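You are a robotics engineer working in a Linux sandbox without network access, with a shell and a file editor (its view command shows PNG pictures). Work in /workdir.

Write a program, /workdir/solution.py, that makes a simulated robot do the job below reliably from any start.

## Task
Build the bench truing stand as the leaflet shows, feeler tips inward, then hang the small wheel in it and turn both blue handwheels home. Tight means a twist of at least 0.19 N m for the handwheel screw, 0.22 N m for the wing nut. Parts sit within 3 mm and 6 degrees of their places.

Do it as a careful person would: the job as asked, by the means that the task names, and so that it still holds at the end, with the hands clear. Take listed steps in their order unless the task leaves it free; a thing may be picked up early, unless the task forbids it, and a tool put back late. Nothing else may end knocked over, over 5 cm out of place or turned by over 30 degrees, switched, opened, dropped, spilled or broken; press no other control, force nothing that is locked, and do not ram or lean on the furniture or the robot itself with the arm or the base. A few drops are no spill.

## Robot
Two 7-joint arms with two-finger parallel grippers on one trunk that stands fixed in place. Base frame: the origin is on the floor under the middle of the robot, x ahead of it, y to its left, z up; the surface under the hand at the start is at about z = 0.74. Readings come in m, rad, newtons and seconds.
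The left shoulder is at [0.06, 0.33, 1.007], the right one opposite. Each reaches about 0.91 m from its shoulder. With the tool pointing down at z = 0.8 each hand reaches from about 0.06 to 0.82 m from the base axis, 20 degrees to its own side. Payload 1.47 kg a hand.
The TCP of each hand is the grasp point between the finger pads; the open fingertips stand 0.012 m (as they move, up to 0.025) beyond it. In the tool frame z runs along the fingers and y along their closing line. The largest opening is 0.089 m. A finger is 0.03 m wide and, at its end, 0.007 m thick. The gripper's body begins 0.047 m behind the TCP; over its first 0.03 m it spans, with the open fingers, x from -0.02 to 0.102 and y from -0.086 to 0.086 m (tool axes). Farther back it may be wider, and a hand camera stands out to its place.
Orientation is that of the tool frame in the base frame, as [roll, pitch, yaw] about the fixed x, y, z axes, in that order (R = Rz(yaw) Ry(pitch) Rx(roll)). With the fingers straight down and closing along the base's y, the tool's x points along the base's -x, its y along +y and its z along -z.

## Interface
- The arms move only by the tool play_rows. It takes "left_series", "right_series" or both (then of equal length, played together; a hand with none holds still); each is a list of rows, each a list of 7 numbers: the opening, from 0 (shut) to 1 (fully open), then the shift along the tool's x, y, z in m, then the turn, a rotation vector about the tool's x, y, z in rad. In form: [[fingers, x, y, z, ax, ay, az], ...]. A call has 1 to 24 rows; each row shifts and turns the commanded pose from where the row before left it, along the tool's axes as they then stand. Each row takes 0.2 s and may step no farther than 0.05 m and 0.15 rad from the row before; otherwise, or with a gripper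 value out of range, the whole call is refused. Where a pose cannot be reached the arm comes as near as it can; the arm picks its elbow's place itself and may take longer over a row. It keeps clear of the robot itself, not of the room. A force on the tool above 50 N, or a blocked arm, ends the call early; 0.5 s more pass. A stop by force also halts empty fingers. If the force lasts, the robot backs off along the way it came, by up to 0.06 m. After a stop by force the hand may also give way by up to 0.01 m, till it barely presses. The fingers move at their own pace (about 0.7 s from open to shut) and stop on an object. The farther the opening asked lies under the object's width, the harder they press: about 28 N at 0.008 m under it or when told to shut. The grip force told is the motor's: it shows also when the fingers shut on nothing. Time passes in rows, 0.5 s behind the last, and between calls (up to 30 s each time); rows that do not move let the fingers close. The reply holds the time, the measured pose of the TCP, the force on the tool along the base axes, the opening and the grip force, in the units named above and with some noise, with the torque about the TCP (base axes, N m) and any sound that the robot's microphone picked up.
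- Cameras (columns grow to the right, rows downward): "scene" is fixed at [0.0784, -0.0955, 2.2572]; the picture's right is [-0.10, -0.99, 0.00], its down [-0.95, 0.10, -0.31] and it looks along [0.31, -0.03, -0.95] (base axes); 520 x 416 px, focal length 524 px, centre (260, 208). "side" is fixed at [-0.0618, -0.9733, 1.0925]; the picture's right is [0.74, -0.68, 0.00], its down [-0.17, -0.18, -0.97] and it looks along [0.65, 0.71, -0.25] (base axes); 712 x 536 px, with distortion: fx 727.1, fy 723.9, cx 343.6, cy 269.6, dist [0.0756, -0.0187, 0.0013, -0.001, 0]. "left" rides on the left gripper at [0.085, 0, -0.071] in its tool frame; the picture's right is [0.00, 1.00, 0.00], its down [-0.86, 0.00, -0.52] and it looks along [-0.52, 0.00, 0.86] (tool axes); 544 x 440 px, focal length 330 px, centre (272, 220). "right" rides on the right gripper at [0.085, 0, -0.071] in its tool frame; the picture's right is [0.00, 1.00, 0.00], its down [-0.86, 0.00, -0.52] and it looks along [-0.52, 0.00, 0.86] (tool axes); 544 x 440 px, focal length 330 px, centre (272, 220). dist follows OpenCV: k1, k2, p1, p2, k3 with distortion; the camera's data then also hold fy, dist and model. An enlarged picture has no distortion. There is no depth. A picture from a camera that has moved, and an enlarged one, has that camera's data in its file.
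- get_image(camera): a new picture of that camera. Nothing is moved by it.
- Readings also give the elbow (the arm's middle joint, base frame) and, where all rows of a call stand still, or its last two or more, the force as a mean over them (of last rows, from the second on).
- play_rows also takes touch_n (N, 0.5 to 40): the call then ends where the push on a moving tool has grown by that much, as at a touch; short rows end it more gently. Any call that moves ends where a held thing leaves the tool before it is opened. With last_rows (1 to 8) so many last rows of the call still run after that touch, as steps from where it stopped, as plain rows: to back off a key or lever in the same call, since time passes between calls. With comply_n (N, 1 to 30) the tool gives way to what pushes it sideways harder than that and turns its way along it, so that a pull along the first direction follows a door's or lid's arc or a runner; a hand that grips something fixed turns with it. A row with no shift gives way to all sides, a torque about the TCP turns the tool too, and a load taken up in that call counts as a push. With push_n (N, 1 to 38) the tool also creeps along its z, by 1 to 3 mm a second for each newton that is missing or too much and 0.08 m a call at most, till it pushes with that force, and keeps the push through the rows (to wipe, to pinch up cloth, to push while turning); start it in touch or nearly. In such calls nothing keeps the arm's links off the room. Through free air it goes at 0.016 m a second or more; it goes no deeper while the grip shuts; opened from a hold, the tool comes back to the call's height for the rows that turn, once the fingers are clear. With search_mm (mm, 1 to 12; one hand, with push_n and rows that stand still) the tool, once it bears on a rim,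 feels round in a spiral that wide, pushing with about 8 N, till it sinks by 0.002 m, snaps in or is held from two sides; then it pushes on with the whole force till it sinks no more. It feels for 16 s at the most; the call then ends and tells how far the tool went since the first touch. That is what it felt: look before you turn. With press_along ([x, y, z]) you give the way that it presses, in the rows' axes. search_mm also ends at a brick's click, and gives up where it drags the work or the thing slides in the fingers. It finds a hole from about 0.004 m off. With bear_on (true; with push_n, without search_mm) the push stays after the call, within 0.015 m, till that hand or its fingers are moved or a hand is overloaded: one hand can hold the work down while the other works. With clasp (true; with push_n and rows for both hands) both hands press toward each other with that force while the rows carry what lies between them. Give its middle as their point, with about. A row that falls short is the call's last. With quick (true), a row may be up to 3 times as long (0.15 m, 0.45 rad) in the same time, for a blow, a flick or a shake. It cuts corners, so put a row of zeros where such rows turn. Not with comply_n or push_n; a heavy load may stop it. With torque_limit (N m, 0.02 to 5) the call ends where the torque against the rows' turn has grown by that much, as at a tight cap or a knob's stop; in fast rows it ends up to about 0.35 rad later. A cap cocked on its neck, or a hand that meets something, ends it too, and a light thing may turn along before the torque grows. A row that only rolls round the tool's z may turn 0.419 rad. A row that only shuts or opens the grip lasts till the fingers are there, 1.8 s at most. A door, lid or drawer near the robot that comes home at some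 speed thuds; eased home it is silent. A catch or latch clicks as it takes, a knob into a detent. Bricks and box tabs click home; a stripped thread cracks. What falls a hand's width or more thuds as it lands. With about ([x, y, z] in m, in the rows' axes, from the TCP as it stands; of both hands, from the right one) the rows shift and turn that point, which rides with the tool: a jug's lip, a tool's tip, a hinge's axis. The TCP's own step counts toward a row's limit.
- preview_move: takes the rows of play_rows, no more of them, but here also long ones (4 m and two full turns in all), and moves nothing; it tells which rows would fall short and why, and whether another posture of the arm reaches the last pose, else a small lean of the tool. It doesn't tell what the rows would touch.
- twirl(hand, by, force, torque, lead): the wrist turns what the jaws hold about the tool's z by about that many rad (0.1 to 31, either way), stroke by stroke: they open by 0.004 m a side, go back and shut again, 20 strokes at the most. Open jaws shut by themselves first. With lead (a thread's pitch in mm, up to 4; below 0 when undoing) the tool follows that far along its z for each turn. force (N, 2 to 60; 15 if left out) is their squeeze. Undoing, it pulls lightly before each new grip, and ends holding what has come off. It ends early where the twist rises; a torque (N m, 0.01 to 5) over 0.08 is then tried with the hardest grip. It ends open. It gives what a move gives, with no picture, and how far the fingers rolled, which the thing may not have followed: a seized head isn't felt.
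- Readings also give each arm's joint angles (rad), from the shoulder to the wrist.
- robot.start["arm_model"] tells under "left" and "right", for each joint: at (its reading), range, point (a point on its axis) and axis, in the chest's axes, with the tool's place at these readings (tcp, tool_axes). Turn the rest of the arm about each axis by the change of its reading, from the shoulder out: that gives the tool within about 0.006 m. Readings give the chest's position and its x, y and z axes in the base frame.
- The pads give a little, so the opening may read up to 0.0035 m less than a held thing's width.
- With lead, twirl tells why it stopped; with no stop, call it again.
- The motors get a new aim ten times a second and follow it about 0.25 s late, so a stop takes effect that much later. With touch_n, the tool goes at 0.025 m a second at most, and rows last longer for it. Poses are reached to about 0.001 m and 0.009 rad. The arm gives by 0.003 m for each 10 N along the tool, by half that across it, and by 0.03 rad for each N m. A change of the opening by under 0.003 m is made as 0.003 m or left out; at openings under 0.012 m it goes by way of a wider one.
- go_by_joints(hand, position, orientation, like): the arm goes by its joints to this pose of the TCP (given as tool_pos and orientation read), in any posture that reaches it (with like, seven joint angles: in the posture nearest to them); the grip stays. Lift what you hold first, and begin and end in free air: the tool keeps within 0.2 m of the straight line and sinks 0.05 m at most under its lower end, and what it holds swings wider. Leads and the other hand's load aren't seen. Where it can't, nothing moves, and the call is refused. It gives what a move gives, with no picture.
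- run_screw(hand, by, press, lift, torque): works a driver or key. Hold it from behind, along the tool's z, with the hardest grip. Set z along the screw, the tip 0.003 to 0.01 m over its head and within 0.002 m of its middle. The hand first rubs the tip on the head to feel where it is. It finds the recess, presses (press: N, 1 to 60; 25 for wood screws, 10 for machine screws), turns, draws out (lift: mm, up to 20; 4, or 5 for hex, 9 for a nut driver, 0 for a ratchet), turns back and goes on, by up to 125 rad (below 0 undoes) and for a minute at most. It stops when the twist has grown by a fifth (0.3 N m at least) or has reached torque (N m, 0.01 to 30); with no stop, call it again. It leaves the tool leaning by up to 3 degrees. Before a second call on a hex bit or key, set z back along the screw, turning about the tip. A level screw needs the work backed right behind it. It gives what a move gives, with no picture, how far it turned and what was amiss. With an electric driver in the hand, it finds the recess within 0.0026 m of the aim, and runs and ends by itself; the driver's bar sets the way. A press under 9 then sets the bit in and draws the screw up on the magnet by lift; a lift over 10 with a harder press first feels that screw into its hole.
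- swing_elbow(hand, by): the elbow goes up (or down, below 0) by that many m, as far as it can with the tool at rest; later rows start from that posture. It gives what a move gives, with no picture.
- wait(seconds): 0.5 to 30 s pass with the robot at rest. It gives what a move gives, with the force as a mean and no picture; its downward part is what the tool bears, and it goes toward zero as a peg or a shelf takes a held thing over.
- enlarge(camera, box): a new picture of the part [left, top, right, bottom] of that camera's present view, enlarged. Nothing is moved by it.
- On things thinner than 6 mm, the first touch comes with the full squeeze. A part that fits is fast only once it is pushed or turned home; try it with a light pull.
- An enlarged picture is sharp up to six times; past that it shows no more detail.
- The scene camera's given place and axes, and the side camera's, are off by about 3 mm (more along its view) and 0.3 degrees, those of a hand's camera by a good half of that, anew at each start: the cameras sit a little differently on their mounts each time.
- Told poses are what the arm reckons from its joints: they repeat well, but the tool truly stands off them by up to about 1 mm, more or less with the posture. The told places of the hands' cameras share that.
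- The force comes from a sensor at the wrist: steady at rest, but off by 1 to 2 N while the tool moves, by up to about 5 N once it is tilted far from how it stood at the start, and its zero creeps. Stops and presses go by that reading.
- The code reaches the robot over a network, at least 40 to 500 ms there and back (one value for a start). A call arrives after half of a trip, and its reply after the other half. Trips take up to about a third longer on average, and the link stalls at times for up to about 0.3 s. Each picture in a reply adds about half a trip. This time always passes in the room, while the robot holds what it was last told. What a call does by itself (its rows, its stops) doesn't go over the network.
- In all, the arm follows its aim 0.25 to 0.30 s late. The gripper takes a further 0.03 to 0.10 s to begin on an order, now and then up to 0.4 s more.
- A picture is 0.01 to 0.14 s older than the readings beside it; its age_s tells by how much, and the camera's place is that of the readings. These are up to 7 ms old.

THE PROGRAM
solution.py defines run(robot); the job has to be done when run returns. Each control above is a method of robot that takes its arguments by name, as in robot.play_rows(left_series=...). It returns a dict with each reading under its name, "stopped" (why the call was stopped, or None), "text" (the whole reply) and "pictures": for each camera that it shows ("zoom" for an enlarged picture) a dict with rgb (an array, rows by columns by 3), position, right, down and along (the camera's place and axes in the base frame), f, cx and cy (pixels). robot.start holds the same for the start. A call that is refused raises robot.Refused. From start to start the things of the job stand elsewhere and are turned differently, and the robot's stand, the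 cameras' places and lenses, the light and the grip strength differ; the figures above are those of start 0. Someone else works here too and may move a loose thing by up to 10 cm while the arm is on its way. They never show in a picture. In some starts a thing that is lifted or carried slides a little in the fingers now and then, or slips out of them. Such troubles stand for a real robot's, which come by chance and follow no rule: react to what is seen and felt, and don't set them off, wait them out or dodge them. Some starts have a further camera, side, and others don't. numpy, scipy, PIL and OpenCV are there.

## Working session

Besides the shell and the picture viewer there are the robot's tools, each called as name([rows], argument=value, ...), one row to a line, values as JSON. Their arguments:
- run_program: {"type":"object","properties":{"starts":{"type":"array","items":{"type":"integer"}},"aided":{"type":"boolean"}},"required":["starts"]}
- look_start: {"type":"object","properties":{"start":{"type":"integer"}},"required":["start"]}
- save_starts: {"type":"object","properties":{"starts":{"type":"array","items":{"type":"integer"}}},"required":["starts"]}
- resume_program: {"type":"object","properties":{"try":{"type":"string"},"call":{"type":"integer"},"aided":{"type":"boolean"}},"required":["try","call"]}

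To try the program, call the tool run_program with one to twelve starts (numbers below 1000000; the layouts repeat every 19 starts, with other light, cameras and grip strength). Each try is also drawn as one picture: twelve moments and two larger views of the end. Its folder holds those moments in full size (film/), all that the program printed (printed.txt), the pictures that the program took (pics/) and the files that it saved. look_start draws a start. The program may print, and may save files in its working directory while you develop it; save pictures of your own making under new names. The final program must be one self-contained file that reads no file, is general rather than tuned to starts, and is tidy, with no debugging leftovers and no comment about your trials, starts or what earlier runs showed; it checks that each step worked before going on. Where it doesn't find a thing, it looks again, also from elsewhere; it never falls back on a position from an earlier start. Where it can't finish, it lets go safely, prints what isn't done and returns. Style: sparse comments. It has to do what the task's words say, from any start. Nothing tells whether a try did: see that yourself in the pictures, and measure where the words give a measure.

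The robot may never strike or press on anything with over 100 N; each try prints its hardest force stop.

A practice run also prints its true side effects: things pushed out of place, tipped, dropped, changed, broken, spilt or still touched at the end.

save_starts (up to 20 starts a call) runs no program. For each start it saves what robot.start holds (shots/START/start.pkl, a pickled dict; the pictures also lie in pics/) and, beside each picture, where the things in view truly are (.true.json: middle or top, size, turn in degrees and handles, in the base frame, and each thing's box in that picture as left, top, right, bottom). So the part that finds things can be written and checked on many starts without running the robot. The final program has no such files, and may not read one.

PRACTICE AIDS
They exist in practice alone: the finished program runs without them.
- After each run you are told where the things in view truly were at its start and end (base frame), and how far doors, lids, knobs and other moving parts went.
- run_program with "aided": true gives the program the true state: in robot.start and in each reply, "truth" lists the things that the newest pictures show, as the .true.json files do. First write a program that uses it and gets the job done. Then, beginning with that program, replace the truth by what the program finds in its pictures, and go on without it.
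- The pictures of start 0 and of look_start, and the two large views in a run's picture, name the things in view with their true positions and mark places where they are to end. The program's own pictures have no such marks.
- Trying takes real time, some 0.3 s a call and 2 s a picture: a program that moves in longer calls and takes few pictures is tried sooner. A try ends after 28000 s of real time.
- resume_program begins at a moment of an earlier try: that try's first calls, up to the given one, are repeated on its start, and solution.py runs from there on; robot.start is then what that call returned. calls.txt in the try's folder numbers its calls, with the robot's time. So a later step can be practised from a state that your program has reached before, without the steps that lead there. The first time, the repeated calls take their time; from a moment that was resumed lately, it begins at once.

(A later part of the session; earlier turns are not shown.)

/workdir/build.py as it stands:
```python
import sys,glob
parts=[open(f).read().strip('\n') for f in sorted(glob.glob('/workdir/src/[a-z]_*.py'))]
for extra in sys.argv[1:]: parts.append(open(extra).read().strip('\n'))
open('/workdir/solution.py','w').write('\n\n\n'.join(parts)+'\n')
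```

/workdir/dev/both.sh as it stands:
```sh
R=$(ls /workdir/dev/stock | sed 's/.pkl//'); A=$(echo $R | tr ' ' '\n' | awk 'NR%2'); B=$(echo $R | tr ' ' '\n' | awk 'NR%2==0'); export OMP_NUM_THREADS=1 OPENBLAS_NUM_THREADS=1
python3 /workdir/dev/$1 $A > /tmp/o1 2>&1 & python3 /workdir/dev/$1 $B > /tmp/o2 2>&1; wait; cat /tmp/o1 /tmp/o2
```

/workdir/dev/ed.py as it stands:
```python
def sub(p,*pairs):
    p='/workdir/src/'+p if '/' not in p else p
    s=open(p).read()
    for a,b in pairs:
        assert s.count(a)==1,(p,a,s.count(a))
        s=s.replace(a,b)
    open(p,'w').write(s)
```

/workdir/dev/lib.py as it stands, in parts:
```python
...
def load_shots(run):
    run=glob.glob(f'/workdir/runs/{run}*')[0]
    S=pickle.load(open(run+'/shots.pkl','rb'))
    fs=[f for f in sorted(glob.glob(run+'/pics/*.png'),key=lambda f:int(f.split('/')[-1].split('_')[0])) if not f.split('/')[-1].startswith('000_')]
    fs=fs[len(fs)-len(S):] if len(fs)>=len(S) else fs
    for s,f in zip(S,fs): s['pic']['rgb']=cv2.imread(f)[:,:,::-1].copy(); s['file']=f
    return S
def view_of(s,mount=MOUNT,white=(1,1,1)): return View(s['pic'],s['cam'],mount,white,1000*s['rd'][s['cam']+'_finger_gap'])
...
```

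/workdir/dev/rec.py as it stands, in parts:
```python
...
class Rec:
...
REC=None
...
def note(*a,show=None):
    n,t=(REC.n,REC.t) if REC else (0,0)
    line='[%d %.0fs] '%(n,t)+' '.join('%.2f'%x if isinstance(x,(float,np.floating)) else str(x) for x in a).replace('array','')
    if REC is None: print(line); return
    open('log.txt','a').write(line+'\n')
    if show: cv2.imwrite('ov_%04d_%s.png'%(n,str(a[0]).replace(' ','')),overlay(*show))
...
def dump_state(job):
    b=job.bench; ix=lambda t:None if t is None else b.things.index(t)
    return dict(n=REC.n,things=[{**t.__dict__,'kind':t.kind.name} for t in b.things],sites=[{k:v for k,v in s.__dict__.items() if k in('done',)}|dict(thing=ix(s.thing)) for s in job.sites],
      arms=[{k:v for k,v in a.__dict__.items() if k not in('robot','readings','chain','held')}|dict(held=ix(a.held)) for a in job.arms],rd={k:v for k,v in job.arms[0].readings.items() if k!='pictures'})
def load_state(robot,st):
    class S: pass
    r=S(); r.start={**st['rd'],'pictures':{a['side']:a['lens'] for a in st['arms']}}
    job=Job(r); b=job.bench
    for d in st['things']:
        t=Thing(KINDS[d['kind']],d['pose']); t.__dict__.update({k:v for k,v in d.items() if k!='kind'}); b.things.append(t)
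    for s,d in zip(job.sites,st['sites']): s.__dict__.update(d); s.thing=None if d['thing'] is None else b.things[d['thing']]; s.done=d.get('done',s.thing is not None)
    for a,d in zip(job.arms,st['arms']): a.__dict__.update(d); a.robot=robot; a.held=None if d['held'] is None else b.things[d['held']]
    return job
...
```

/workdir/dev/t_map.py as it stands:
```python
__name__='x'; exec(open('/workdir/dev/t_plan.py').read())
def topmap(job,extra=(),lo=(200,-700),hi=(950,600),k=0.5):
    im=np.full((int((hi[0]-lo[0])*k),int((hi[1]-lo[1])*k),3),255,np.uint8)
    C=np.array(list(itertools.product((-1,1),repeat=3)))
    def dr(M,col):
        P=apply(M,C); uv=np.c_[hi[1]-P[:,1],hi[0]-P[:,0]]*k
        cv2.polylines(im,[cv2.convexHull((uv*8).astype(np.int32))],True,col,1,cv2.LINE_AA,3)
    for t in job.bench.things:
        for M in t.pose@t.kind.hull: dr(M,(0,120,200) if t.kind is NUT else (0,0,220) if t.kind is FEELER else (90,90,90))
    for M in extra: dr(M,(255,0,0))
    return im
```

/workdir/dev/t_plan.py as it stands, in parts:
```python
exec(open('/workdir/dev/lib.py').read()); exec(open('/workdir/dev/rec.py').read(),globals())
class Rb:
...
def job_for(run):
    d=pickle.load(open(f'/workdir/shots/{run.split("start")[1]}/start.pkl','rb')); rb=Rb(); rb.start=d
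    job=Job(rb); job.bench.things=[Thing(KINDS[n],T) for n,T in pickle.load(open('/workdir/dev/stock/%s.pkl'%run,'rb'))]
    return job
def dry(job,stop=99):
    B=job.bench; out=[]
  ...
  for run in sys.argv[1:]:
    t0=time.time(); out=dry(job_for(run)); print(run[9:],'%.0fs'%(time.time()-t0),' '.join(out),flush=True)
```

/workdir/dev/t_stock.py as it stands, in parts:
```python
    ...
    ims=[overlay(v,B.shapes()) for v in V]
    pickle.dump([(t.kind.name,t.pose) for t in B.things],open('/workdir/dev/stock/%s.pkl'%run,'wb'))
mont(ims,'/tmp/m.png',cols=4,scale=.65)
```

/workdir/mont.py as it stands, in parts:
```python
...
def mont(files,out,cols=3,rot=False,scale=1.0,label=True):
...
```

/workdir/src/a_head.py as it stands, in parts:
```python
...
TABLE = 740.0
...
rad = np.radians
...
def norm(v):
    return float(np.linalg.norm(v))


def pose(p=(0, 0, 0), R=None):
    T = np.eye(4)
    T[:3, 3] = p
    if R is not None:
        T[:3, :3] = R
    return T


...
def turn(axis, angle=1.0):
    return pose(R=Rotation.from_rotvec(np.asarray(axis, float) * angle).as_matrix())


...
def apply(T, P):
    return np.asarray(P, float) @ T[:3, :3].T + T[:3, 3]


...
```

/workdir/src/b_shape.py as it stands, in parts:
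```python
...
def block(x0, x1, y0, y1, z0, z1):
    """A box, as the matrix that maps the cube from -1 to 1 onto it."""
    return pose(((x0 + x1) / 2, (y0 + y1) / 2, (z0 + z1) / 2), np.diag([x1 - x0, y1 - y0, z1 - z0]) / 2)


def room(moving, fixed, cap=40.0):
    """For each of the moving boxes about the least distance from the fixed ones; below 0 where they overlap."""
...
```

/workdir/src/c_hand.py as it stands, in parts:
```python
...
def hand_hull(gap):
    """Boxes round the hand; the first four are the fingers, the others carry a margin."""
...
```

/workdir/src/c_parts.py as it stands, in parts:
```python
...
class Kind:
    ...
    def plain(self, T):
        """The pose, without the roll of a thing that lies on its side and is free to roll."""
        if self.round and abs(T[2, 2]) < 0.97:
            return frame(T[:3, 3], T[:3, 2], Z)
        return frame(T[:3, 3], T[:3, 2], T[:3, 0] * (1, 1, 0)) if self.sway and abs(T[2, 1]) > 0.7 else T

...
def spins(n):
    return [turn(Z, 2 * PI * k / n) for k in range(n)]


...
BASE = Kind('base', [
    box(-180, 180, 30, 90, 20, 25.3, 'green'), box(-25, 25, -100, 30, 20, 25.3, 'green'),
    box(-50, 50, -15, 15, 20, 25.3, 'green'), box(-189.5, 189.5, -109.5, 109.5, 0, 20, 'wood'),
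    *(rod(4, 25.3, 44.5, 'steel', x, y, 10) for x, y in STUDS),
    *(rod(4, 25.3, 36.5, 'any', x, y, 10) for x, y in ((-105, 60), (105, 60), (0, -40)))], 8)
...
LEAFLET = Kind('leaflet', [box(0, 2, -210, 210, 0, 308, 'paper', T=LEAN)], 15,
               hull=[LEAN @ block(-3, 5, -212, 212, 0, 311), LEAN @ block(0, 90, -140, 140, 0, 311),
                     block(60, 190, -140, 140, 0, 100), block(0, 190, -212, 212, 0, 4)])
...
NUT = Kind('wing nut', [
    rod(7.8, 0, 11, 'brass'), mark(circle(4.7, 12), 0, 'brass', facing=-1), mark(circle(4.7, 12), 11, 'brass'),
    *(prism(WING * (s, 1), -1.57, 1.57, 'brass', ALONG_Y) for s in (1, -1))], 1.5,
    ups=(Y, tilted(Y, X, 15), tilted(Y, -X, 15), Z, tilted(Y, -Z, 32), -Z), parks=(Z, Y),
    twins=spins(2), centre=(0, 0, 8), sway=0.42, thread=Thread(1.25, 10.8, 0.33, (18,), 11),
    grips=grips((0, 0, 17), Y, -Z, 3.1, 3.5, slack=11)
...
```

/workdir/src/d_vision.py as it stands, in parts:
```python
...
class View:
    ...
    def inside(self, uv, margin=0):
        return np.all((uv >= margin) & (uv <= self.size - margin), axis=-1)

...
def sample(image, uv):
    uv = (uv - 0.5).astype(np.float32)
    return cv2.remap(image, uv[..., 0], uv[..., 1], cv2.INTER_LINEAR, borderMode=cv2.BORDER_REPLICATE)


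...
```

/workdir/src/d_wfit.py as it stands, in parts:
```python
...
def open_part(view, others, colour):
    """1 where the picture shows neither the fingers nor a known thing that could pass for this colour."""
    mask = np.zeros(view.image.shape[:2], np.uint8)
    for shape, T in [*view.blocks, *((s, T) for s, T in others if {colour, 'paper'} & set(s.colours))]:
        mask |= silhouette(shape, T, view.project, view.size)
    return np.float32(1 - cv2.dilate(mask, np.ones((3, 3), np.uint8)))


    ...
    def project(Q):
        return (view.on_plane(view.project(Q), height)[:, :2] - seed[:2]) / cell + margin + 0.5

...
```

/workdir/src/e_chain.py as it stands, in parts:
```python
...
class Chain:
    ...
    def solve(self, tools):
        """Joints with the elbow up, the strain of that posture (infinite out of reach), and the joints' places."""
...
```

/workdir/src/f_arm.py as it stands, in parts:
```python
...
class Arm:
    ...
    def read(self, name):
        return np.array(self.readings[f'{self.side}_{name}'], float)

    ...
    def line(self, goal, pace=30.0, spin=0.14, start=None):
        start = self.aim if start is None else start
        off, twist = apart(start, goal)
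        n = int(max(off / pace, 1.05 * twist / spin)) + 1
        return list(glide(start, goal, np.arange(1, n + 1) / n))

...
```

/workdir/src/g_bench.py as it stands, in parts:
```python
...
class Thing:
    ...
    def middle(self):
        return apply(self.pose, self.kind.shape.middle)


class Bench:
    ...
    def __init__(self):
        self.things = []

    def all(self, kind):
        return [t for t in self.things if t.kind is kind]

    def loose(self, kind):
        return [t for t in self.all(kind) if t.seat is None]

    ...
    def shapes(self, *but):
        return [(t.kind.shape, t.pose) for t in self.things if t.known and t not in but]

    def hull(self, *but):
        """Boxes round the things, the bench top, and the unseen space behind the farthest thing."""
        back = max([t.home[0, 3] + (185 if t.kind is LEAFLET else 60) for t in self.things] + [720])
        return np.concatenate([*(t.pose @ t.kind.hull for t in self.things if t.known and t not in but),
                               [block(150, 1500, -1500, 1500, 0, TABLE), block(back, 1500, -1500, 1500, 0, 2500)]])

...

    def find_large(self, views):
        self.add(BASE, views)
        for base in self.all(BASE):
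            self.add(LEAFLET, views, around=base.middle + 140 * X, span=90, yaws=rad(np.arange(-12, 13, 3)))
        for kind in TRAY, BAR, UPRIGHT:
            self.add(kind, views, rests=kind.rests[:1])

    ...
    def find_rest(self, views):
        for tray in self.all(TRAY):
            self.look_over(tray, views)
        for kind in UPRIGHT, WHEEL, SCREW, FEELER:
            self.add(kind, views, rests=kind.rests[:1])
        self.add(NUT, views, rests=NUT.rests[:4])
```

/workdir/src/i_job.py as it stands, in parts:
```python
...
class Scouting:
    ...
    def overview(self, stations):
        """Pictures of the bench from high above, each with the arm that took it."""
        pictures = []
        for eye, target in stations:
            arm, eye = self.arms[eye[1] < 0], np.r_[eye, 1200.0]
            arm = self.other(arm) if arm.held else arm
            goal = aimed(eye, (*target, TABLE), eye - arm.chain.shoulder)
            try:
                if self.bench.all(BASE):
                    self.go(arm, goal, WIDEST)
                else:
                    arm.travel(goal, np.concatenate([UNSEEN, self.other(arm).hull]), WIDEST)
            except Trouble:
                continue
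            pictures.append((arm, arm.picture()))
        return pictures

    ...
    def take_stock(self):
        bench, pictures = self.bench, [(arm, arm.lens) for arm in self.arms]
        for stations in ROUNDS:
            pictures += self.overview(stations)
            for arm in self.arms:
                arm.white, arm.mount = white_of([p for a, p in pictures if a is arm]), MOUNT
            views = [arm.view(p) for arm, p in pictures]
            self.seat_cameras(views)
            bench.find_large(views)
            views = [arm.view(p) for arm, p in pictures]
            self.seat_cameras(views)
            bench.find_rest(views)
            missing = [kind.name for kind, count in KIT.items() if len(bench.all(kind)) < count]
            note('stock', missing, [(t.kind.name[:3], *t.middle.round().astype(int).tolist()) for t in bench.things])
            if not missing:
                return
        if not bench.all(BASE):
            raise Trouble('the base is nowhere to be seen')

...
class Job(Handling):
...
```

```bash
cd /workdir; cat > /tmp/a.py <<'EOF'
exec(open('/workdir/dev/t_map.py').read())
for run in '008_start6 008_start7'.split():
    job=job_for(run); dry(job,8); B=job.bench; t=B.loose(NUT)[0]; T=NUT.plain(t.pose); arm=job.arms[1]
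    print(run,t.middle,t.pose[2,:3],apply(T,NUT.shape.corners)[:,2].min(),[ (x.kind.name,x.middle.round()) for x in B.things if x.kind in(LEAFLET,)], B.hull()[-1][0,3]-B.hull()[-1][0,0])
    for gi,g in enumerate(NUT.grips):
        for tw in NUT.turns:
            tool=T@tw@g.pose
            if tool[2,2]<0:
                H=tool@hand_hull(g.width+g.slack); r=room(H,B.hull(t),15); Q,st,p=arm.chain.solve(tool[None])
                if gi%2==0 or 1: print('%d:%.0f@%d/%s/%.1f'%(gi,r.min(),r.argmin(),'%.1f'%st[0],Q[0,6]),end='  ')
    print()
EOF
python3 /tmp/a.py
```

```text
008_start6 [ 705.81 -162.6   747.86] [-0.  1. -0.] 739.9947088112915 [('leaflet', array([732.,  91., 873.]))] 836.8814173248652
2:-22@6/0.0/0.9  3:-22@6/0.0/-2.2  4:-29@6/0.0/1.0  5:-17@6/0.0/-2.3  6:-17@6/0.0/0.9  7:-29@6/0.0/-2.2  8:-35@6/0.1/1.0  9:-16@5/0.0/-2.4  10:-16@5/0.0/0.8  11:-35@6/0.1/-2.2  12:-37@7/0.8/1.0  13:-12@5/0.0/-2.5  14:-12@5/0.0/0.7  15:-37@7/0.8/-2.1  16:-25@6/0.0/0.9  17:-25@6/0.0/-2.2  18:-15@6/0.0/0.8  19:-15@6/0.0/-2.3  20:-24@6/0.0/1.1  21:-24@6/0.0/-2.1  22:-1@7/0.8/0.8  23:-1@7/0.8/-2.4  24:-31@5/0.0/1.3  25:-31@5/0.0/-1.8  26:-34@9/inf/0.8  27:-34@9/inf/-2.3  28:-43@5/0.0/1.6  29:-43@5/0.0/-1.5  30:-14@8/0.0/2.5  31:-15@11/0.0/-0.7  32:-5@8/0.0/2.4  33:-30@11/0.0/-0.6  34:-20@8/0.0/2.6  35:-1@0/0.0/-0.7  36:-4@2/0.5/2.4  37:-27@11/0.0/-0.4  38:-20@8/0.0/2.8  39:-4@0/0.5/-0.8  40:-11@8/0.0/2.5  41:-15@11/0.0/-0.7  42:3@6/0.2/2.4  43:3@6/0.2/-0.8  
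008_start7 [ 712.51 -449.91  747.86] [-0.  1.  0.] 739.9979600642348 [('leaflet', array([656., -49., 873.]))] 770.5085420126375
0:-52@5/inf/2.4  0:-73@10/inf/-0.8  1:-73@10/inf/-0.8  1:-52@5/inf/2.4  2:-19@5/0.0/-2.0  3:-19@5/0.0/1.2  4:-15@5/0.0/-2.0  5:-28@5/0.0/1.2  6:-28@5/0.0/-1.9  7:-15@5/0.0/1.2  8:-10@5/0.0/-2.0  9:-44@9/0.5/1.2  10:-44@9/0.5/-1.9  11:-10@5/0.0/1.1  12:-6@2/0.0/-2.1  13:-69@9/inf/1.2  14:-69@9/inf/-1.9  15:-6@0/0.0/1.0  16:-19@5/0.0/-2.0  17:-19@5/0.0/1.2  18:-18@5/0.0/-1.8  19:-18@5/0.0/1.4  20:-19@5/0.0/-2.1  21:-19@5/0.0/1.1  22:-16@5/0.0/-1.6  23:-16@5/0.0/1.6  24:-23@5/0.2/-2.2  25:-23@5/0.2/1.0  26:-14@5/0.0/-1.4  27:-14@5/0.0/1.8  28:-26@5/inf/-2.2  29:-26@5/inf/1.0  30:-55@10/0.0/-0.4  31:-1@8/0.0/2.8  32:-52@10/0.0/-0.2  33:-4@8/0.0/2.7  34:-57@10/0.0/-0.5  35:-1@0/0.0/2.9  36:-50@10/0.0/-0.1  37:-8@8/0.0/2.6  38:-60@10/0.0/-0.5  39:-4@0/0.0/3.1  40:-54@10/0.0/-0.4  41:-0@8/0.0/2.8  42:-50@10/0.0/-0.2  43:3@8/0.0/3.0  
```

```bash
cd /workdir; cat > /tmp/a.py <<'EOF'
exec(open('/workdir/dev/t_map.py').read())
ims=[]
for run in sorted(f[:-4] for f in os.listdir('/workdir/dev/stock')):
    job=job_for(run); B=job.bench; S=load_shots(run); V=[view_of(s) for s in S[:7]]
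    gx,gy=np.arange(1050,500,-2.5),np.arange(650,-750,-2.5); Yg,Xg=np.meshgrid(gy,gx); P=np.dstack([Xg,Yg,np.full(Xg.shape,TABLE)])
    im=np.zeros((*Xg.shape,3),np.float32); best=np.full(Xg.shape,1e9)
    for v in V:
        uv=v.project(P); d=np.where(v.inside(uv,2)&(sample(open_part(v,[],'x'),uv)>.5),np.linalg.norm(uv-v.centre,axis=2),1e9); m=d<best; im[m]=sample(v.image,uv)[m]; best=np.minimum(best,d)
    im=(255*np.clip(im/230,0,1)**0.8).astype(np.uint8)[:,:,::-1].copy(); W=B.hull()[-1]; back=W[0,3]-W[0,0]
    cv2.line(im,(0,int((1050-back)/2.5)),(600,int((1050-back)/2.5)),(255,0,255),1)
    cv2.putText(im,run[9:]+' %d'%back,(5,20),0,.6,(0,0,255)); ims.append(im)
mont(ims,'/tmp/m.png',cols=3,scale=.8)
EOF
python3 /tmp/a.py
```

```text
(no output)
```

View /tmp/m.png

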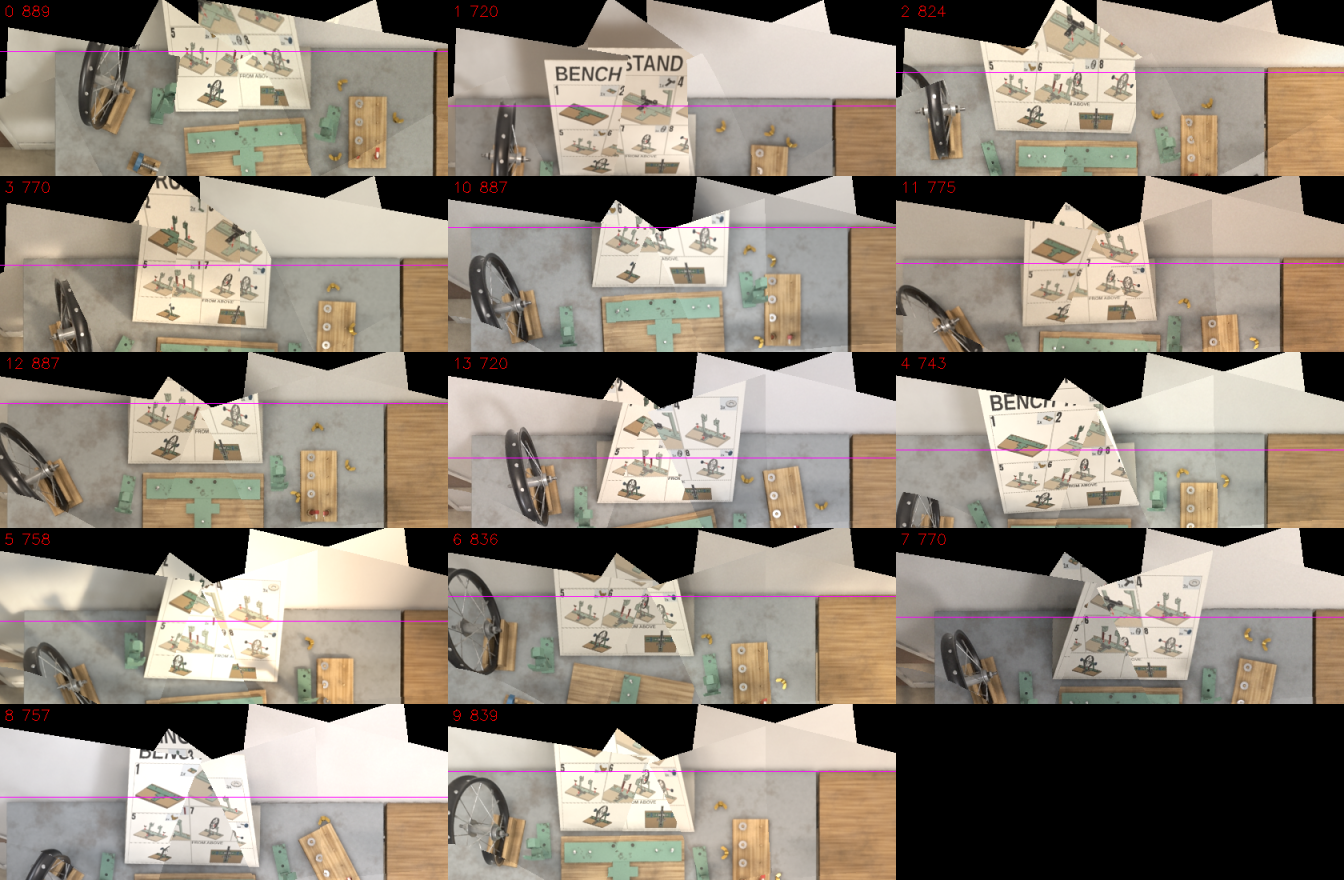

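```bash
cd /workdir; python3 - <<'EOF'
exec(open('/workdir/dev/ed.py').read())
sub('c_parts.py',
("    twins=spins(2), centre=(0, 0, 8), sway=0.42,","    hull=[block(-7.8, 7.8, -7.8, 7.8, 0, 11), *(spins(2) @ turn(Y, rad(38)) @ block(-3, 7, -1.6, 1.6, 6.3, 28))],\n    twins=spins(2), centre=(0, 0, 8), sway=0.42,"))
sub('g_bench.py',
("        self.things = []\n","        self.things, self.back = [], 720.0\n"),
('''        """Boxes round the things, the bench top, and the unseen space behind the farthest thing."""
        back = max([t.home[0, 3] + (185 if t.kind is LEAFLET else 60) for t in self.things] + [720])
''','''        """Boxes round the things, the bench top, and the unseen space behind the bench."""
'''),
("block(back, 1500, -1500, 1500, 0, 2500)","block(self.back, 1500, -1500, 1500, 0, 2500)"),
('''    def find_large(self, views):
''','''    def find_back(self, views):
        """The bench's back edge: the first long line across the pictures behind the farthest thing."""
        least = max([t.pose[0, 3] + (185 if t.kind is LEAFLET else 55) for t in self.things] + [720])
        xs, ys = least + np.arange(-16, 120, 2.0), np.arange(-600, 500, 5.0)
        points, steps = np.dstack([*np.meshgrid(xs, ys), np.full((len(ys), len(xs)), TABLE)]), []
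        for view in views:
            uv = view.project(points)
            shown = (view.inside(uv, 2) * sample(open_part(view, self.shapes(), 'paper'), uv) > 0.9).all(1)
            light = np.log(sample(view.image, uv)[shown].sum(2) + 20)
            steps += list(np.abs(light[:, 3:] - light[:, :-3]))
        lines = np.flatnonzero(np.median(steps, 0) > 0.08) if len(steps) > 30 else []
        self.back = max(least, xs[lines[0]]) if len(lines) else least

    def find_large(self, views):
'''))
sub('i_job.py',("            bench.find_rest(views)\n","            bench.find_rest(views)\n            bench.find_back(views)\n"),
("note('stock', missing,","note('stock', missing, bench.back,"),
("                if self.bench.all(BASE):\n                    self.go","                if self.bench.all(BASE) and self.bench.all(LEAFLET):\n                    self.go"))
sub('/workdir/dev/rec.py',("return dict(n=REC.n,","return dict(n=REC.n,back=b.back,"),("job=Job(r); b=job.bench","job=Job(r); b=job.bench; b.back=st.get('back',775)"))
sub('/workdir/dev/t_plan.py',("    return job\n","    job.bench.find_back([view_of(s) for s in load_shots(run)[:7]])\n    return job\n"),
("print(run[9:],'%.0fs'%(time.time()-t0),' '.join(out),flush=True)","print(run[9:],'%.0f'%job.bench.back,' '.join(out[6:9]),[o for o in out if 'FAIL' in o],flush=True)"),("out=dry(job_for(run))","job=job_for(run); out=dry(job)"))
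EOF
bash dev/both.sh t_plan.py
```

```text
0 895 wi:R29R0(4) wi:R28R0(5) wi:R3L0(3) []
2 838 wi:R17L0(5) wi:L3L0(4) wi:R3R0(3) []
10 888 wi:R29L0(5) wi:R28R0(5) wi:R28L0(3) []
12 892 wi:R57L3L0(5) wi:R28R0(5) wi:R3R0(3) []
4 790 wi:L41L3L0(5) wi:R2L3L0(4) wi:R29L0(3) []
6 837 wi:R29L0(4) wi:R50L3R0(4) wi:R3R0(3) []
8 753 wi:R49L3R0(4) wi:R28L0(4) wi:R29L0(3) []
1 740 wi:R3R0(4) wi:R3L0(4) wi:R3L0(3) []
3 787 wi:R30R3R0(4) wi:R29L0(4) wi:R29L0(3) []
11 789 wi:R3R0(4) wi:R3L0(4) wi:R29R0(3) []
13 792 wi:R3R0(4) wi:R29L0(4) wi:R29L0(3) []
5 791 wi:R29R0(4) wi:R29L0(4) wi:R29R0(3) []
7 790 wi:R2R3R0(4) wi:R66R3L0(4) wi:R29L0(3) []
9 842 wi:L28L0(4) wi:R30L3L0(5) wi:R29L0(3) []
```

```bash
cd /workdir; python3 - <<'EOF'
exec(open('/workdir/dev/ed.py').read())
sub('/workdir/build.py',("parts.append(open(extra).read().strip('\\n'))","parts.append(open(extra).read().strip('\\n').replace(\"json.load(open('/workdir/dev/conf.json'))\",repr(__import__('json').load(open('/workdir/dev/conf.json')))))"))
EOF
echo '{}' > dev/conf.json; python3 build.py dev/rec.py; grep -n "^DEV" solution.py
```

```text
1987:DEV={}
```

run_program(starts=[14,15,16,17,18,19,25,31])

```text
start 14: the program ran to its end; ended at 1549 s after 951 calls; force stops 0; side effects: none; picture: runs/025_start14/film.png
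truly, at the start (base frame, m): stand base middle [0.381, 0.015, 0.762], turned -89.0 degrees; stand upright middle [0.515, -0.26, 0.823], turned 4.0 degrees; stand upright middle [0.499, 0.273, 0.823], turned -15.0 degrees; stud washer middle [0.565, -0.367, 0.759], turned -90.0 degrees; stud washer middle [0.51, -0.367, 0.759], turned -90.0 degrees; stud washer middle [0.455, -0.367, 0.759], turned -90.0 degrees; gauge bar middle [0.301, -0.462, 0.751], turned 3.0 degrees; rim feeler middle [0.391, -0.423, 0.785], turned 0.0 degrees; rim feeler middle [0.391, -0.367, 0.785], turned 0.0 degrees; small spoked wheel middle [0.49, 0.395, 0.858], turned 173.0 degrees; wing nut middle [0.463, -0.308, 0.748], turned 8.0 degrees; wing nut middle [0.609, -0.263, 0.748], turned 87.0 degrees; wing nut middle [0.436, -0.502, 0.748], turned 143.0 degrees; handwheel screw middle [0.275, -0.307, 0.773], turned 167.0 degrees; handwheel screw middle [0.321, 0.298, 0.773], turned 23.0 degrees; leaflet middle [0.617, 0.008, 0.873], turned -90.0 degrees
truly, at the end (base frame, m): stand base middle [0.381, 0.015, 0.762], turned -89.0 degrees; stand upright middle [0.443, -0.094, 0.849], turned 91.0 degrees; stand upright middle [0.439, 0.126, 0.849], turned -94.0 degrees; stud washer middle [0.3, 0.014, 0.773], turned 138.0 degrees; stud washer middle [0.442, -0.134, 0.773], turned 136.0 degrees; stud washer middle [0.439, 0.166, 0.773], turned -151.0 degrees; gauge bar middle [0.339, 0.015, 0.777], turned -89.0 degrees; rim feeler middle [0.382, -0.012, 0.807], turned -89.0 degrees; rim feeler middle [0.381, 0.044, 0.807], turned 91.0 degrees; small spoked wheel middle [0.442, 0.017, 0.916], turned -179.0 degrees; wing nut middle [0.443, -0.134, 0.785], turned 28.0 degrees; wing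 nut middle [0.439, 0.166, 0.785], turned 117.0 degrees; wing nut middle [0.301, 0.014, 0.785], turned -28.0 degrees; handwheel screw middle [0.443, -0.073, 0.916], turned 1.0 degrees; handwheel screw middle [0.44, 0.105, 0.916], turned 1.0 degrees; wheel chock middle [0.49, 0.395, 0.761], turned -98.0 degrees

start 15: the program ran to its end; ended at 421 s after 261 calls; force stops 0; side effects: none; picture: runs/025_start15/film.png
truly, at the start (base frame, m): stand base middle [0.554, 0.054, 0.762], turned -91.0 degrees; stand upright middle [0.749, -0.215, 0.823], turned -7.0 degrees; stand upright middle [0.607, 0.327, 0.823], turned 7.0 degrees; stud washer middle [0.715, -0.339, 0.759], turned -90.0 degrees; stud washer middle [0.66, -0.339, 0.759], turned -90.0 degrees; stud washer middle [0.605, -0.339, 0.759], turned -90.0 degrees; gauge bar middle [0.438, -0.43, 0.751], turned -101.0 degrees; rim feeler middle [0.541, -0.396, 0.785], turned 0.0 degrees; rim feeler middle [0.541, -0.34, 0.785], turned 0.0 degrees; small spoked wheel middle [0.603, 0.474, 0.858], turned 161.0 degrees; wing nut middle [0.53, -0.194, 0.748], turned -168.0 degrees; wing nut middle [0.792, -0.316, 0.748], turned -4.0 degrees; wing nut middle [0.384, -0.285, 0.748], turned 74.0 degrees; handwheel screw middle [0.448, -0.259, 0.773], turned -170.0 degrees; handwheel screw middle [0.408, 0.303, 0.773], turned 10.0 degrees; screw cradle middle [0.447, -0.266, 0.758], turned -88.0 degrees
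truly, at the end (base frame, m): stand base middle [0.554, 0.054, 0.762], turned -91.0 degrees; stand upright middle [0.612, -0.057, 0.849], turned -99.0 degrees; stand upright middle [0.616, 0.161, 0.849], turned 95.0 degrees; stud washer middle [0.473, 0.055, 0.773], turned -46.0 degrees; stud washer middle [0.611, -0.098, 0.773], turned -1.0 degrees; stud washer middle [0.618, 0.201, 0.782], turned -156.0 degrees; gauge bar middle [0.512, 0.055, 0.777], turned -90.0 degrees; rim feeler middle [0.541, -0.396, 0.785], turned 0.0 degrees; rim feeler middle [0.541, -0.34, 0.785], turned 0.0 degrees; small spoked wheel middle [0.603, 0.474, 0.858], turned 161.0 degrees; wing nut middle [0.53, -0.194, 0.748], turned -168.0 degrees; wing nut middle [0.792, -0.316, 0.748], turned -4.0 degrees; wing nut middle [0.384, -0.285, 0.748], turned 74.0 degrees; handwheel screw middle [0.448, -0.259, 0.773], turned -170.0 degrees; handwheel screw middle [0.408, 0.303, 0.773], turned 10.0 degrees; screw cradle middle [0.408, 0.309, 0.758], turned 92.0 degrees
FAILED <run_path>.Trouble: gave up

start 16: the program ran to its end; ended at 458 s after 281 calls; force stops 0; side effects: none; picture: runs/025_start16/film.png
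truly, at the start (base frame, m): stand base middle [0.425, 0.056, 0.762], turned -85.0 degrees; stand upright middle [0.479, -0.213, 0.823], turned -3.0 degrees; stand upright middle [0.537, 0.295, 0.823], turned 4.0 degrees; stud washer middle [0.624, -0.292, 0.759], turned -72.0 degrees; stud washer middle [0.572, -0.31, 0.759], turned -72.0 degrees; stud washer middle [0.519, -0.327, 0.759], turned -72.0 degrees; gauge bar middle [0.341, -0.411, 0.751], turned 14.0 degrees; rim feeler middle [0.477, -0.4, 0.785], turned 18.0 degrees; rim feeler middle [0.459, -0.347, 0.785], turned 18.0 degrees; small spoked wheel middle [0.641, 0.439, 0.858], turned 162.0 degrees; wing nut middle [0.589, -0.342, 0.758], turned 28.0 degrees; wing nut middle [0.642, -0.235, 0.748], turned -68.0 degrees; wing nut middle [0.713, -0.367, 0.748], turned -174.0 degrees; handwheel screw middle [0.355, -0.264, 0.773], turned -162.0 degrees; handwheel screw middle [0.391, 0.373, 0.773], turned -7.0 degrees; screw cradle middle [0.356, -0.271, 0.758], turned -80.0 degrees
truly, at the end (base frame, m): stand base middle [0.425, 0.056, 0.762], turned -85.0 degrees; stand upright middle [0.375, -0.056, 0.843], turned -81.0 degrees; stand upright middle [0.358, 0.159, 0.843], turned 90.0 degrees; stud washer middle [0.505, 0.061, 0.773], turned -10.0 degrees; stud washer middle [0.356, 0.199, 0.767], turned -41.0 degrees; stud washer middle [0.381, -0.092, 0.767], turned -8.0 degrees; gauge bar middle [0.468, 0.058, 0.777], turned 94.0 degrees; rim feeler middle [0.477, -0.4, 0.785], turned 18.0 degrees; rim feeler middle [0.459, -0.347, 0.785], turned 18.0 degrees; small spoked wheel middle [0.641, 0.439, 0.858], turned 162.0 degrees; wing nut middle [0.485, 0.196, 0.779], turned 131.0 degrees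; wing nut middle [0.656, -0.219, 0.747], turned 153.0 degrees; wing nut middle [0.713, -0.367, 0.748], turned -174.0 degrees; handwheel screw middle [0.355, -0.264, 0.773], turned -162.0 degrees; handwheel screw middle [0.391, 0.373, 0.773], turned -7.0 degrees; wing nut board middle [0.552, -0.346, 0.754], turned -72.0 degrees
FAILED <run_path>.Trouble: gave up

start 17: the program ran to its end; ended at 438 s after 233 calls; force stops 0; side effects: none; picture: runs/025_start17/film.png
truly, at the start (base frame, m): stand base middle [0.462, 0.1, 0.762], turned -89.0 degrees; stand upright middle [0.618, -0.183, 0.823], turned -7.0 degrees; stand upright middle [0.577, 0.353, 0.823], turned -4.0 degrees; stud washer middle [0.621, -0.276, 0.759], turned -89.0 degrees; stud washer middle [0.566, -0.277, 0.759], turned -89.0 degrees; stud washer middle [0.511, -0.278, 0.759], turned -89.0 degrees; gauge bar middle [0.35, -0.37, 0.751], turned -88.0 degrees; rim feeler middle [0.449, -0.335, 0.785], turned 1.0 degrees; rim feeler middle [0.448, -0.279, 0.785], turned 1.0 degrees; small spoked wheel middle [0.556, 0.506, 0.858], turned -148.0 degrees; wing nut middle [0.615, -0.42, 0.748], turned -15.0 degrees; wing nut middle [0.685, -0.311, 0.748], turned -121.0 degrees; wing nut middle [0.444, -0.42, 0.748], turned -174.0 degrees; handwheel screw middle [0.352, -0.21, 0.773], turned -155.0 degrees; handwheel screw middle [0.352, 0.369, 0.773], turned -8.0 degrees; leaflet middle [0.694, 0.075, 0.873], turned -89.0 degrees
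truly, at the end (base frame, m): stand base middle [0.462, 0.1, 0.762], turned -89.0 degrees; stand upright middle [0.405, -0.009, 0.843], turned -84.0 degrees; stand upright middle [0.403, 0.206, 0.843], turned 86.0 degrees; stud washer middle [0.546, 0.097, 0.773], turned 133.0 degrees; stud washer middle [0.406, 0.249, 0.767], turned -60.0 degrees; stud washer middle [0.404, -0.051, 0.767], turned -44.0 degrees; gauge bar middle [0.504, 0.097, 0.777], turned 90.0 degrees; rim feeler middle [0.449, -0.335, 0.785], turned 1.0 degrees; rim feeler middle [0.448, -0.279, 0.785], turned 1.0 degrees; small spoked wheel middle [0.556, 0.506, 0.858], turned -148.0 degrees; wing nut middle [0.615, -0.42, 0.748], turned -15.0 degrees; wing nut middle [0.685, -0.311, 0.748], turned -121.0 degrees; wing nut middle [0.477, -0.065, 0.771], turned -150.0 degrees; handwheel screw middle [0.352, -0.21, 0.773], turned -155.0 degrees; handwheel screw middle [0.352, 0.369, 0.773], turned -8.0 degrees; screw cradle middle [0.355, 0.375, 0.758], turned 74.0 degrees
FAILED <run_path>.Trouble: gave up

start 18: the program ran to its end; ended at 965 s after 708 calls; force stops 0; side effects: none; picture: runs/025_start18/film.png
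truly, at the start (base frame, m): stand base middle [0.42, 0.073, 0.762], turned -90.0 degrees; stand upright middle [0.522, -0.182, 0.823], turned -14.0 degrees; stand upright middle [0.49, 0.338, 0.823], turned -11.0 degrees; stud washer middle [0.628, -0.263, 0.759], turned -91.0 degrees; stud washer middle [0.573, -0.263, 0.759], turned -91.0 degrees; stud washer middle [0.518, -0.262, 0.759], turned -91.0 degrees; gauge bar middle [0.334, -0.406, 0.751], turned 12.0 degrees; rim feeler middle [0.453, -0.317, 0.785], turned -1.0 degrees; rim feeler middle [0.454, -0.261, 0.785], turned -1.0 degrees; small spoked wheel middle [0.47, 0.524, 0.858], turned 177.0 degrees; wing nut middle [0.428, -0.387, 0.748], turned -161.0 degrees; wing nut middle [0.597, -0.412, 0.748], turned 67.0 degrees; wing nut middle [0.654, -0.408, 0.748], turned -21.0 degrees; handwheel screw middle [0.363, -0.234, 0.773], turned -162.0 degrees; handwheel screw middle [0.362, 0.379, 0.773], turned 39.0 degrees; screw cradle middle [0.364, -0.24, 0.758], turned -79.0 degrees
truly, at the end (base frame, m): stand base middle [0.42, 0.073, 0.762], turned -90.0 degrees; stand upright middle [0.481, -0.036, 0.849], turned -174.0 degrees; stand upright middle [0.481, 0.182, 0.849], turned 98.0 degrees; stud washer middle [0.628, -0.263, 0.759], turned -91.0 degrees; stud washer middle [0.48, 0.223, 0.773], turned 165.0 degrees; stud washer middle [0.523, -0.262, 0.761], turned -105.0 degrees; gauge bar middle [0.378, 0.073, 0.777], turned -90.0 degrees; rim feeler middle [0.453, -0.318, 0.785], turned -1.0 degrees; rim feeler middle [0.454, -0.262, 0.785], turned -1.0 degrees; small spoked wheel middle [0.47, 0.524, 0.858], turned 177.0 degrees; wing nut middle [0.428, -0.387, 0.748], turned -161.0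 degrees; wing nut middle [0.597, -0.412, 0.748], turned 67.0 degrees; wing nut middle [0.654, -0.408, 0.748], turned -21.0 degrees; handwheel screw middle [0.363, -0.234, 0.773], turned -162.0 degrees; handwheel screw middle [0.362, 0.379, 0.773], turned 39.0 degrees; wheel chock middle [0.47, 0.524, 0.761], turned -93.0 degrees
FAILED <run_path>.Trouble: gave up

start 19: the program ran to its end; ended at 525 s after 304 calls; force stops 0; side effects: none; picture: runs/025_start19/film.png
truly, at the start (base frame, m): stand base middle [0.55, -0.122, 0.762], turned -86.0 degrees; stand upright middle [0.65, -0.384, 0.823], turned -11.0 degrees; stand upright middle [0.713, 0.159, 0.823], turned -5.0 degrees; stud washer middle [0.715, -0.467, 0.759], turned -90.0 degrees; stud washer middle [0.66, -0.467, 0.759], turned -90.0 degrees; stud washer middle [0.605, -0.467, 0.759], turned -90.0 degrees; gauge bar middle [0.433, -0.578, 0.751], turned 152.0 degrees; rim feeler middle [0.541, -0.523, 0.785], turned 0.0 degrees; rim feeler middle [0.541, -0.467, 0.785], turned 0.0 degrees; small spoked wheel middle [0.72, 0.303, 0.858], turned 157.0 degrees; wing nut middle [0.556, -0.398, 0.748], turned 99.0 degrees; wing nut middle [0.777, -0.415, 0.748], turned -34.0 degrees; wing nut middle [0.674, -0.585, 0.748], turned 49.0 degrees; handwheel screw middle [0.448, -0.412, 0.773], turned -169.0 degrees; handwheel screw middle [0.532, 0.197, 0.773], turned -15.0 degrees; screw cradle middle [0.536, 0.202, 0.758], turned 68.0 degrees
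truly, at the end (base frame, m): stand base middle [0.55, -0.122, 0.762], turned -86.0 degrees; stand upright middle [0.618, -0.227, 0.849], turned -95.0 degrees; stand upright middle [0.603, -0.009, 0.849], turned -90.0 degrees; stud washer middle [0.471, -0.127, 0.773], turned -42.0 degrees; stud washer middle [0.62, -0.267, 0.773], turned 21.0 degrees; stud washer middle [0.6, 0.031, 0.773], turned -117.0 degrees; gauge bar middle [0.509, -0.125, 0.777], turned -86.0 degrees; rim feeler middle [0.541, -0.524, 0.785], turned 0.0 degrees; rim feeler middle [0.541, -0.468, 0.785], turned 0.0 degrees; small spoked wheel middle [0.72, 0.303, 0.858], turned 157.0 degrees; wing nut middle [0.6, 0.032, 0.785], turned 102.0 degrees; wing nut middle [0.777, -0.415, 0.748], turned -34.0 degrees; wing nut middle [0.674, -0.585, 0.748], turned 49.0 degrees; handwheel screw middle [0.448, -0.412, 0.773], turned -169.0 degrees; handwheel screw middle [0.532, 0.197, 0.773], turned -15.0 degrees; screw cradle middle [0.536, 0.202, 0.758], turned 68.0 degrees
FAILED <run_path>.Trouble: gave up

start 25: the program ran to its end; ended at 1020 s after 681 calls; force stops 1, the hardest at 50 N; side effects: ts wing0 is still touched; picture: runs/025_start25/film.png
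truly, at the start (base frame, m): stand base middle [0.486, 0.09, 0.762], turned 80.0 degrees; stand upright middle [0.597, -0.175, 0.823], turned 9.0 degrees; stand upright middle [0.646, 0.34, 0.823], turned 2.0 degrees; stud washer middle [0.666, -0.265, 0.759], turned -87.0 degrees; stud washer middle [0.611, -0.267, 0.759], turned -87.0 degrees; stud washer middle [0.556, -0.27, 0.759], turned -87.0 degrees; gauge bar middle [0.383, -0.338, 0.751], turned -56.0 degrees; rim feeler middle [0.495, -0.329, 0.785], turned 3.0 degrees; rim feeler middle [0.493, -0.273, 0.785], turned 3.0 degrees; small spoked wheel middle [0.682, 0.489, 0.858], turned 177.0 degrees; wing nut middle [0.707, -0.162, 0.748], turned -127.0 degrees; wing nut middle [0.569, -0.396, 0.748], turned -138.0 degrees; wing nut middle [0.486, -0.219, 0.748], turned -134.0 degrees; handwheel screw middle [0.356, -0.183, 0.773], turned -176.0 degrees; handwheel screw middle [0.487, 0.428, 0.773], turned -9.0 degrees; screw cradle middle [0.355, -0.19, 0.758], turned -93.0 degrees
truly, at the end (base frame, m): stand base middle [0.486, 0.09, 0.762], turned 80.0 degrees; stand upright middle [0.527, -0.026, 0.843], turned -106.0 degrees; stand upright middle [0.565, 0.187, 0.843], turned 85.0 degrees; stud washer middle [0.408, 0.105, 0.773], turned -174.0 degrees; stud washer middle [0.565, 0.211, 0.767], turned 55.0 degrees; stud washer middle [0.518, -0.067, 0.767], turned -12.0 degrees; gauge bar middle [0.444, 0.091, 0.777], turned -92.0 degrees; rim feeler middle [0.495, -0.329, 0.785], turned 3.0 degrees; rim feeler middle [0.493, -0.273, 0.785], turned 3.0 degrees; small spoked wheel middle [0.682, 0.489, 0.858], turned 177.0 degrees; wing nut middle [0.573, 0.227, 0.792], turned 120.0 degrees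; wing nut middle [0.569, -0.396, 0.748], turned -138.0 degrees; wing nut middle [0.486, -0.219, 0.748], turned -134.0 degrees; handwheel screw middle [0.356, -0.183, 0.773], turned -176.0 degrees; handwheel screw middle [0.487, 0.428, 0.773], turned -9.0 degrees; leaflet middle [0.749, 0.09, 0.873], turned -90.0 degrees
FAILED <run_path>.Trouble: gave up

start 31: the program ran to its end; ended at 1416 s after 837 calls; force stops 0; side effects: ts wheel is still touched; picture: runs/025_start31/film.png
truly, at the start (base frame, m): stand base middle [0.559, 0.017, 0.762], turned -90.0 degrees; stand upright middle [0.664, -0.213, 0.823], turned 2.0 degrees; stand upright middle [0.603, 0.256, 0.823], turned -10.0 degrees; stud washer middle [0.715, -0.317, 0.759], turned -90.0 degrees; stud washer middle [0.66, -0.317, 0.759], turned -90.0 degrees; stud washer middle [0.605, -0.317, 0.759], turned -90.0 degrees; gauge bar middle [0.434, -0.448, 0.751], turned -13.0 degrees; rim feeler middle [0.541, -0.373, 0.785], turned 0.0 degrees; rim feeler middle [0.541, -0.317, 0.785], turned 0.0 degrees; small spoked wheel middle [0.628, 0.468, 0.858], turned -152.0 degrees; wing nut middle [0.692, -0.44, 0.748], turned 43.0 degrees; wing nut middle [0.812, -0.34, 0.748], turned -85.0 degrees; wing nut middle [0.6, -0.273, 0.748], turned -149.0 degrees; handwheel screw middle [0.435, -0.271, 0.773], turned 151.0 degrees; handwheel screw middle [0.445, 0.282, 0.773], turned -16.0 degrees; screw cradle middle [0.431, -0.276, 0.758], turned -126.0 degrees
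truly, at the end (base frame, m): stand base middle [0.559, 0.017, 0.762], turned -90.0 degrees; stand upright middle [0.619, -0.093, 0.849], turned 84.0 degrees; stand upright middle [0.62, 0.126, 0.849], turned -91.0 degrees; stud washer middle [0.479, 0.017, 0.773], turned -180.0 degrees; stud washer middle [0.617, -0.134, 0.773], turned -28.0 degrees; stud washer middle [0.62, 0.166, 0.773], turned 16.0 degrees; gauge bar middle [0.517, 0.017, 0.777], turned -90.0 degrees; rim feeler middle [0.559, -0.011, 0.807], turned -90.0 degrees; rim feeler middle [0.559, 0.046, 0.807], turned 90.0 degrees; small spoked wheel middle [0.633, 0.47, 0.899], turned 25.0 degrees; wing nut middle [0.479, 0.017, 0.785], turned 117.0 degrees; wing nut middle [0.618, -0.133, 0.785], turned 40.0 degrees; wing nut middle [0.62, 0.166, 0.785], turned -60.0 degrees; handwheel screw middle [0.435, -0.271, 0.773], turned 151.0 degrees; handwheel screw middle [0.445, 0.282, 0.773], turned -16.0 degrees; wheel chock middle [0.628, 0.468, 0.761], turned -62.0 degrees
FAILED <run_path>.Trouble: gave up
```

```bash
cd /workdir; for s in 14 15 18 19 31; do echo "--- $s"; grep -E "TROUBLE|seek|review|searched|blocked|reply" runs/025_start$s/log.txt | grep -v -E "torque grew|sank and bears" | cut -c1-190 | head -14; done
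```

```text
--- 14
[5 11s]   reply get_image  {'taken': ''} 
[8 16s]   reply get_image  {'taken': ''} 
[11 18s]   reply get_image  {'taken': ''} 
[14 20s]   reply get_image  {'taken': ''} 
[18 23s]   reply get_image  {'taken': ''} 
[21 25s]   reply get_image  {'taken': ''} 
[24 27s]   reply get_image  {'taken': ''} 
[242 353s]   reply play_rows stopped in row 1 (left hand): the held thing left the tool  
[247 358s] searched 0.44 [-3.87  3.37  0.  ]
[272 401s] TROUBLE the right arm did not arrive (None)
[276 410s] searched 0.51 [-2.42 -2.77 -3.52]
[377 605s] seek wing nut [ 464. -309.  748.] []
[384 618s] seek wing nut [ 464. -309.  748.] [(([ 527., -313.,  748.]), ([-0.26,  0.97,  0.  ]))]
[401 648s] searched 0.47 [ 6.69 -4.1   4.93]
--- 15
[6 11s]   reply get_image  {'taken': ''} 
[9 17s]   reply get_image  {'taken': ''} 
[12 20s]   reply get_image  {'taken': ''} 
[15 22s]   reply get_image  {'taken': ''} 
[19 27s]   reply get_image  {'taken': ''} 
[22 29s]   reply get_image  {'taken': ''} 
[25 33s]   reply get_image  {'taken': ''} 
[87 164s]   reply play_rows stopped in row 4 (right hand): the held thing left the tool  
[87 164s] TROUBLE the upright has left the fingers
[90 168s] seek upright [ 745. -210.  940.] [(([ 756., -224.,  823.]), ([-0., -0.,  1.]))]
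[261 420s] TROUBLE no hand can bring the wing nut to its place
[261 420s] TROUBLE no hand can bring the wing nut to its place
[261 420s] TROUBLE no hand can bring the wing nut to its place
[261 420s] TROUBLE no hand can bring the wing nut to its place
--- 18
[5 9s]   reply get_image  {'taken': ''} 
[8 14s]   reply get_image  {'taken': ''} 
[11 17s]   reply get_image  {'taken': ''} 
[14 19s]   reply get_image  {'taken': ''} 
[18 24s]   reply get_image  {'taken': ''} 
[21 27s]   reply get_image  {'taken': ''} 
[24 29s]   reply get_image  {'taken': ''} 
[29 57s]   reply get_image  {'taken': ''} 
[34 63s]   reply get_image  {'taken': ''} 
[37 66s]   reply get_image  {'taken': ''} 
[44 74s]   reply get_image  {'taken': ''} 
[48 78s]   reply get_image  {'taken': ''} 
[205 316s] TROUBLE the washer does not go in
[224 351s] seek washer [ 520. -262.  758.] []
--- 19
[5 11s]   reply get_image  {'taken': ''} 
[8 16s]   reply get_image  {'taken': ''} 
[11 18s]   reply get_image  {'taken': ''} 
[14 20s]   reply get_image  {'taken': ''} 
[18 25s]   reply get_image  {'taken': ''} 
[21 28s]   reply get_image  {'taken': ''} 
[24 30s]   reply get_image  {'taken': ''} 
[79 146s]   reply play_rows   
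[304 525s] TROUBLE no hand can bring the wing nut to its place
[304 525s] TROUBLE no hand can bring the wing nut to its place
[304 525s] TROUBLE no hand can bring the wing nut to its place
[304 525s] TROUBLE no hand can bring the wing nut to its place
[304 525s] TROUBLE no hand can bring the wing nut to its place
--- 31
[6 11s]   reply get_image  {'taken': ''} 
[9 16s]   reply get_image  {'taken': ''} 
[12 18s]   reply get_image  {'taken': ''} 
[15 20s]   reply get_image  {'taken': ''} 
[19 25s]   reply get_image  {'taken': ''} 
[22 28s]   reply get_image  {'taken': ''} 
[25 30s]   reply get_image  {'taken': ''} 
[542 980s] TROUBLE the feeler does not go in
[675 1176s] TROUBLE the wheel does not go in
[751 1290s] TROUBLE the wheel does not go in
[830 1406s] TROUBLE the wheel does not go in
[835 1414s] TROUBLE the left arm did not arrive (None)
[837 1416s] TROUBLE the left arm did not arrive (None)
```

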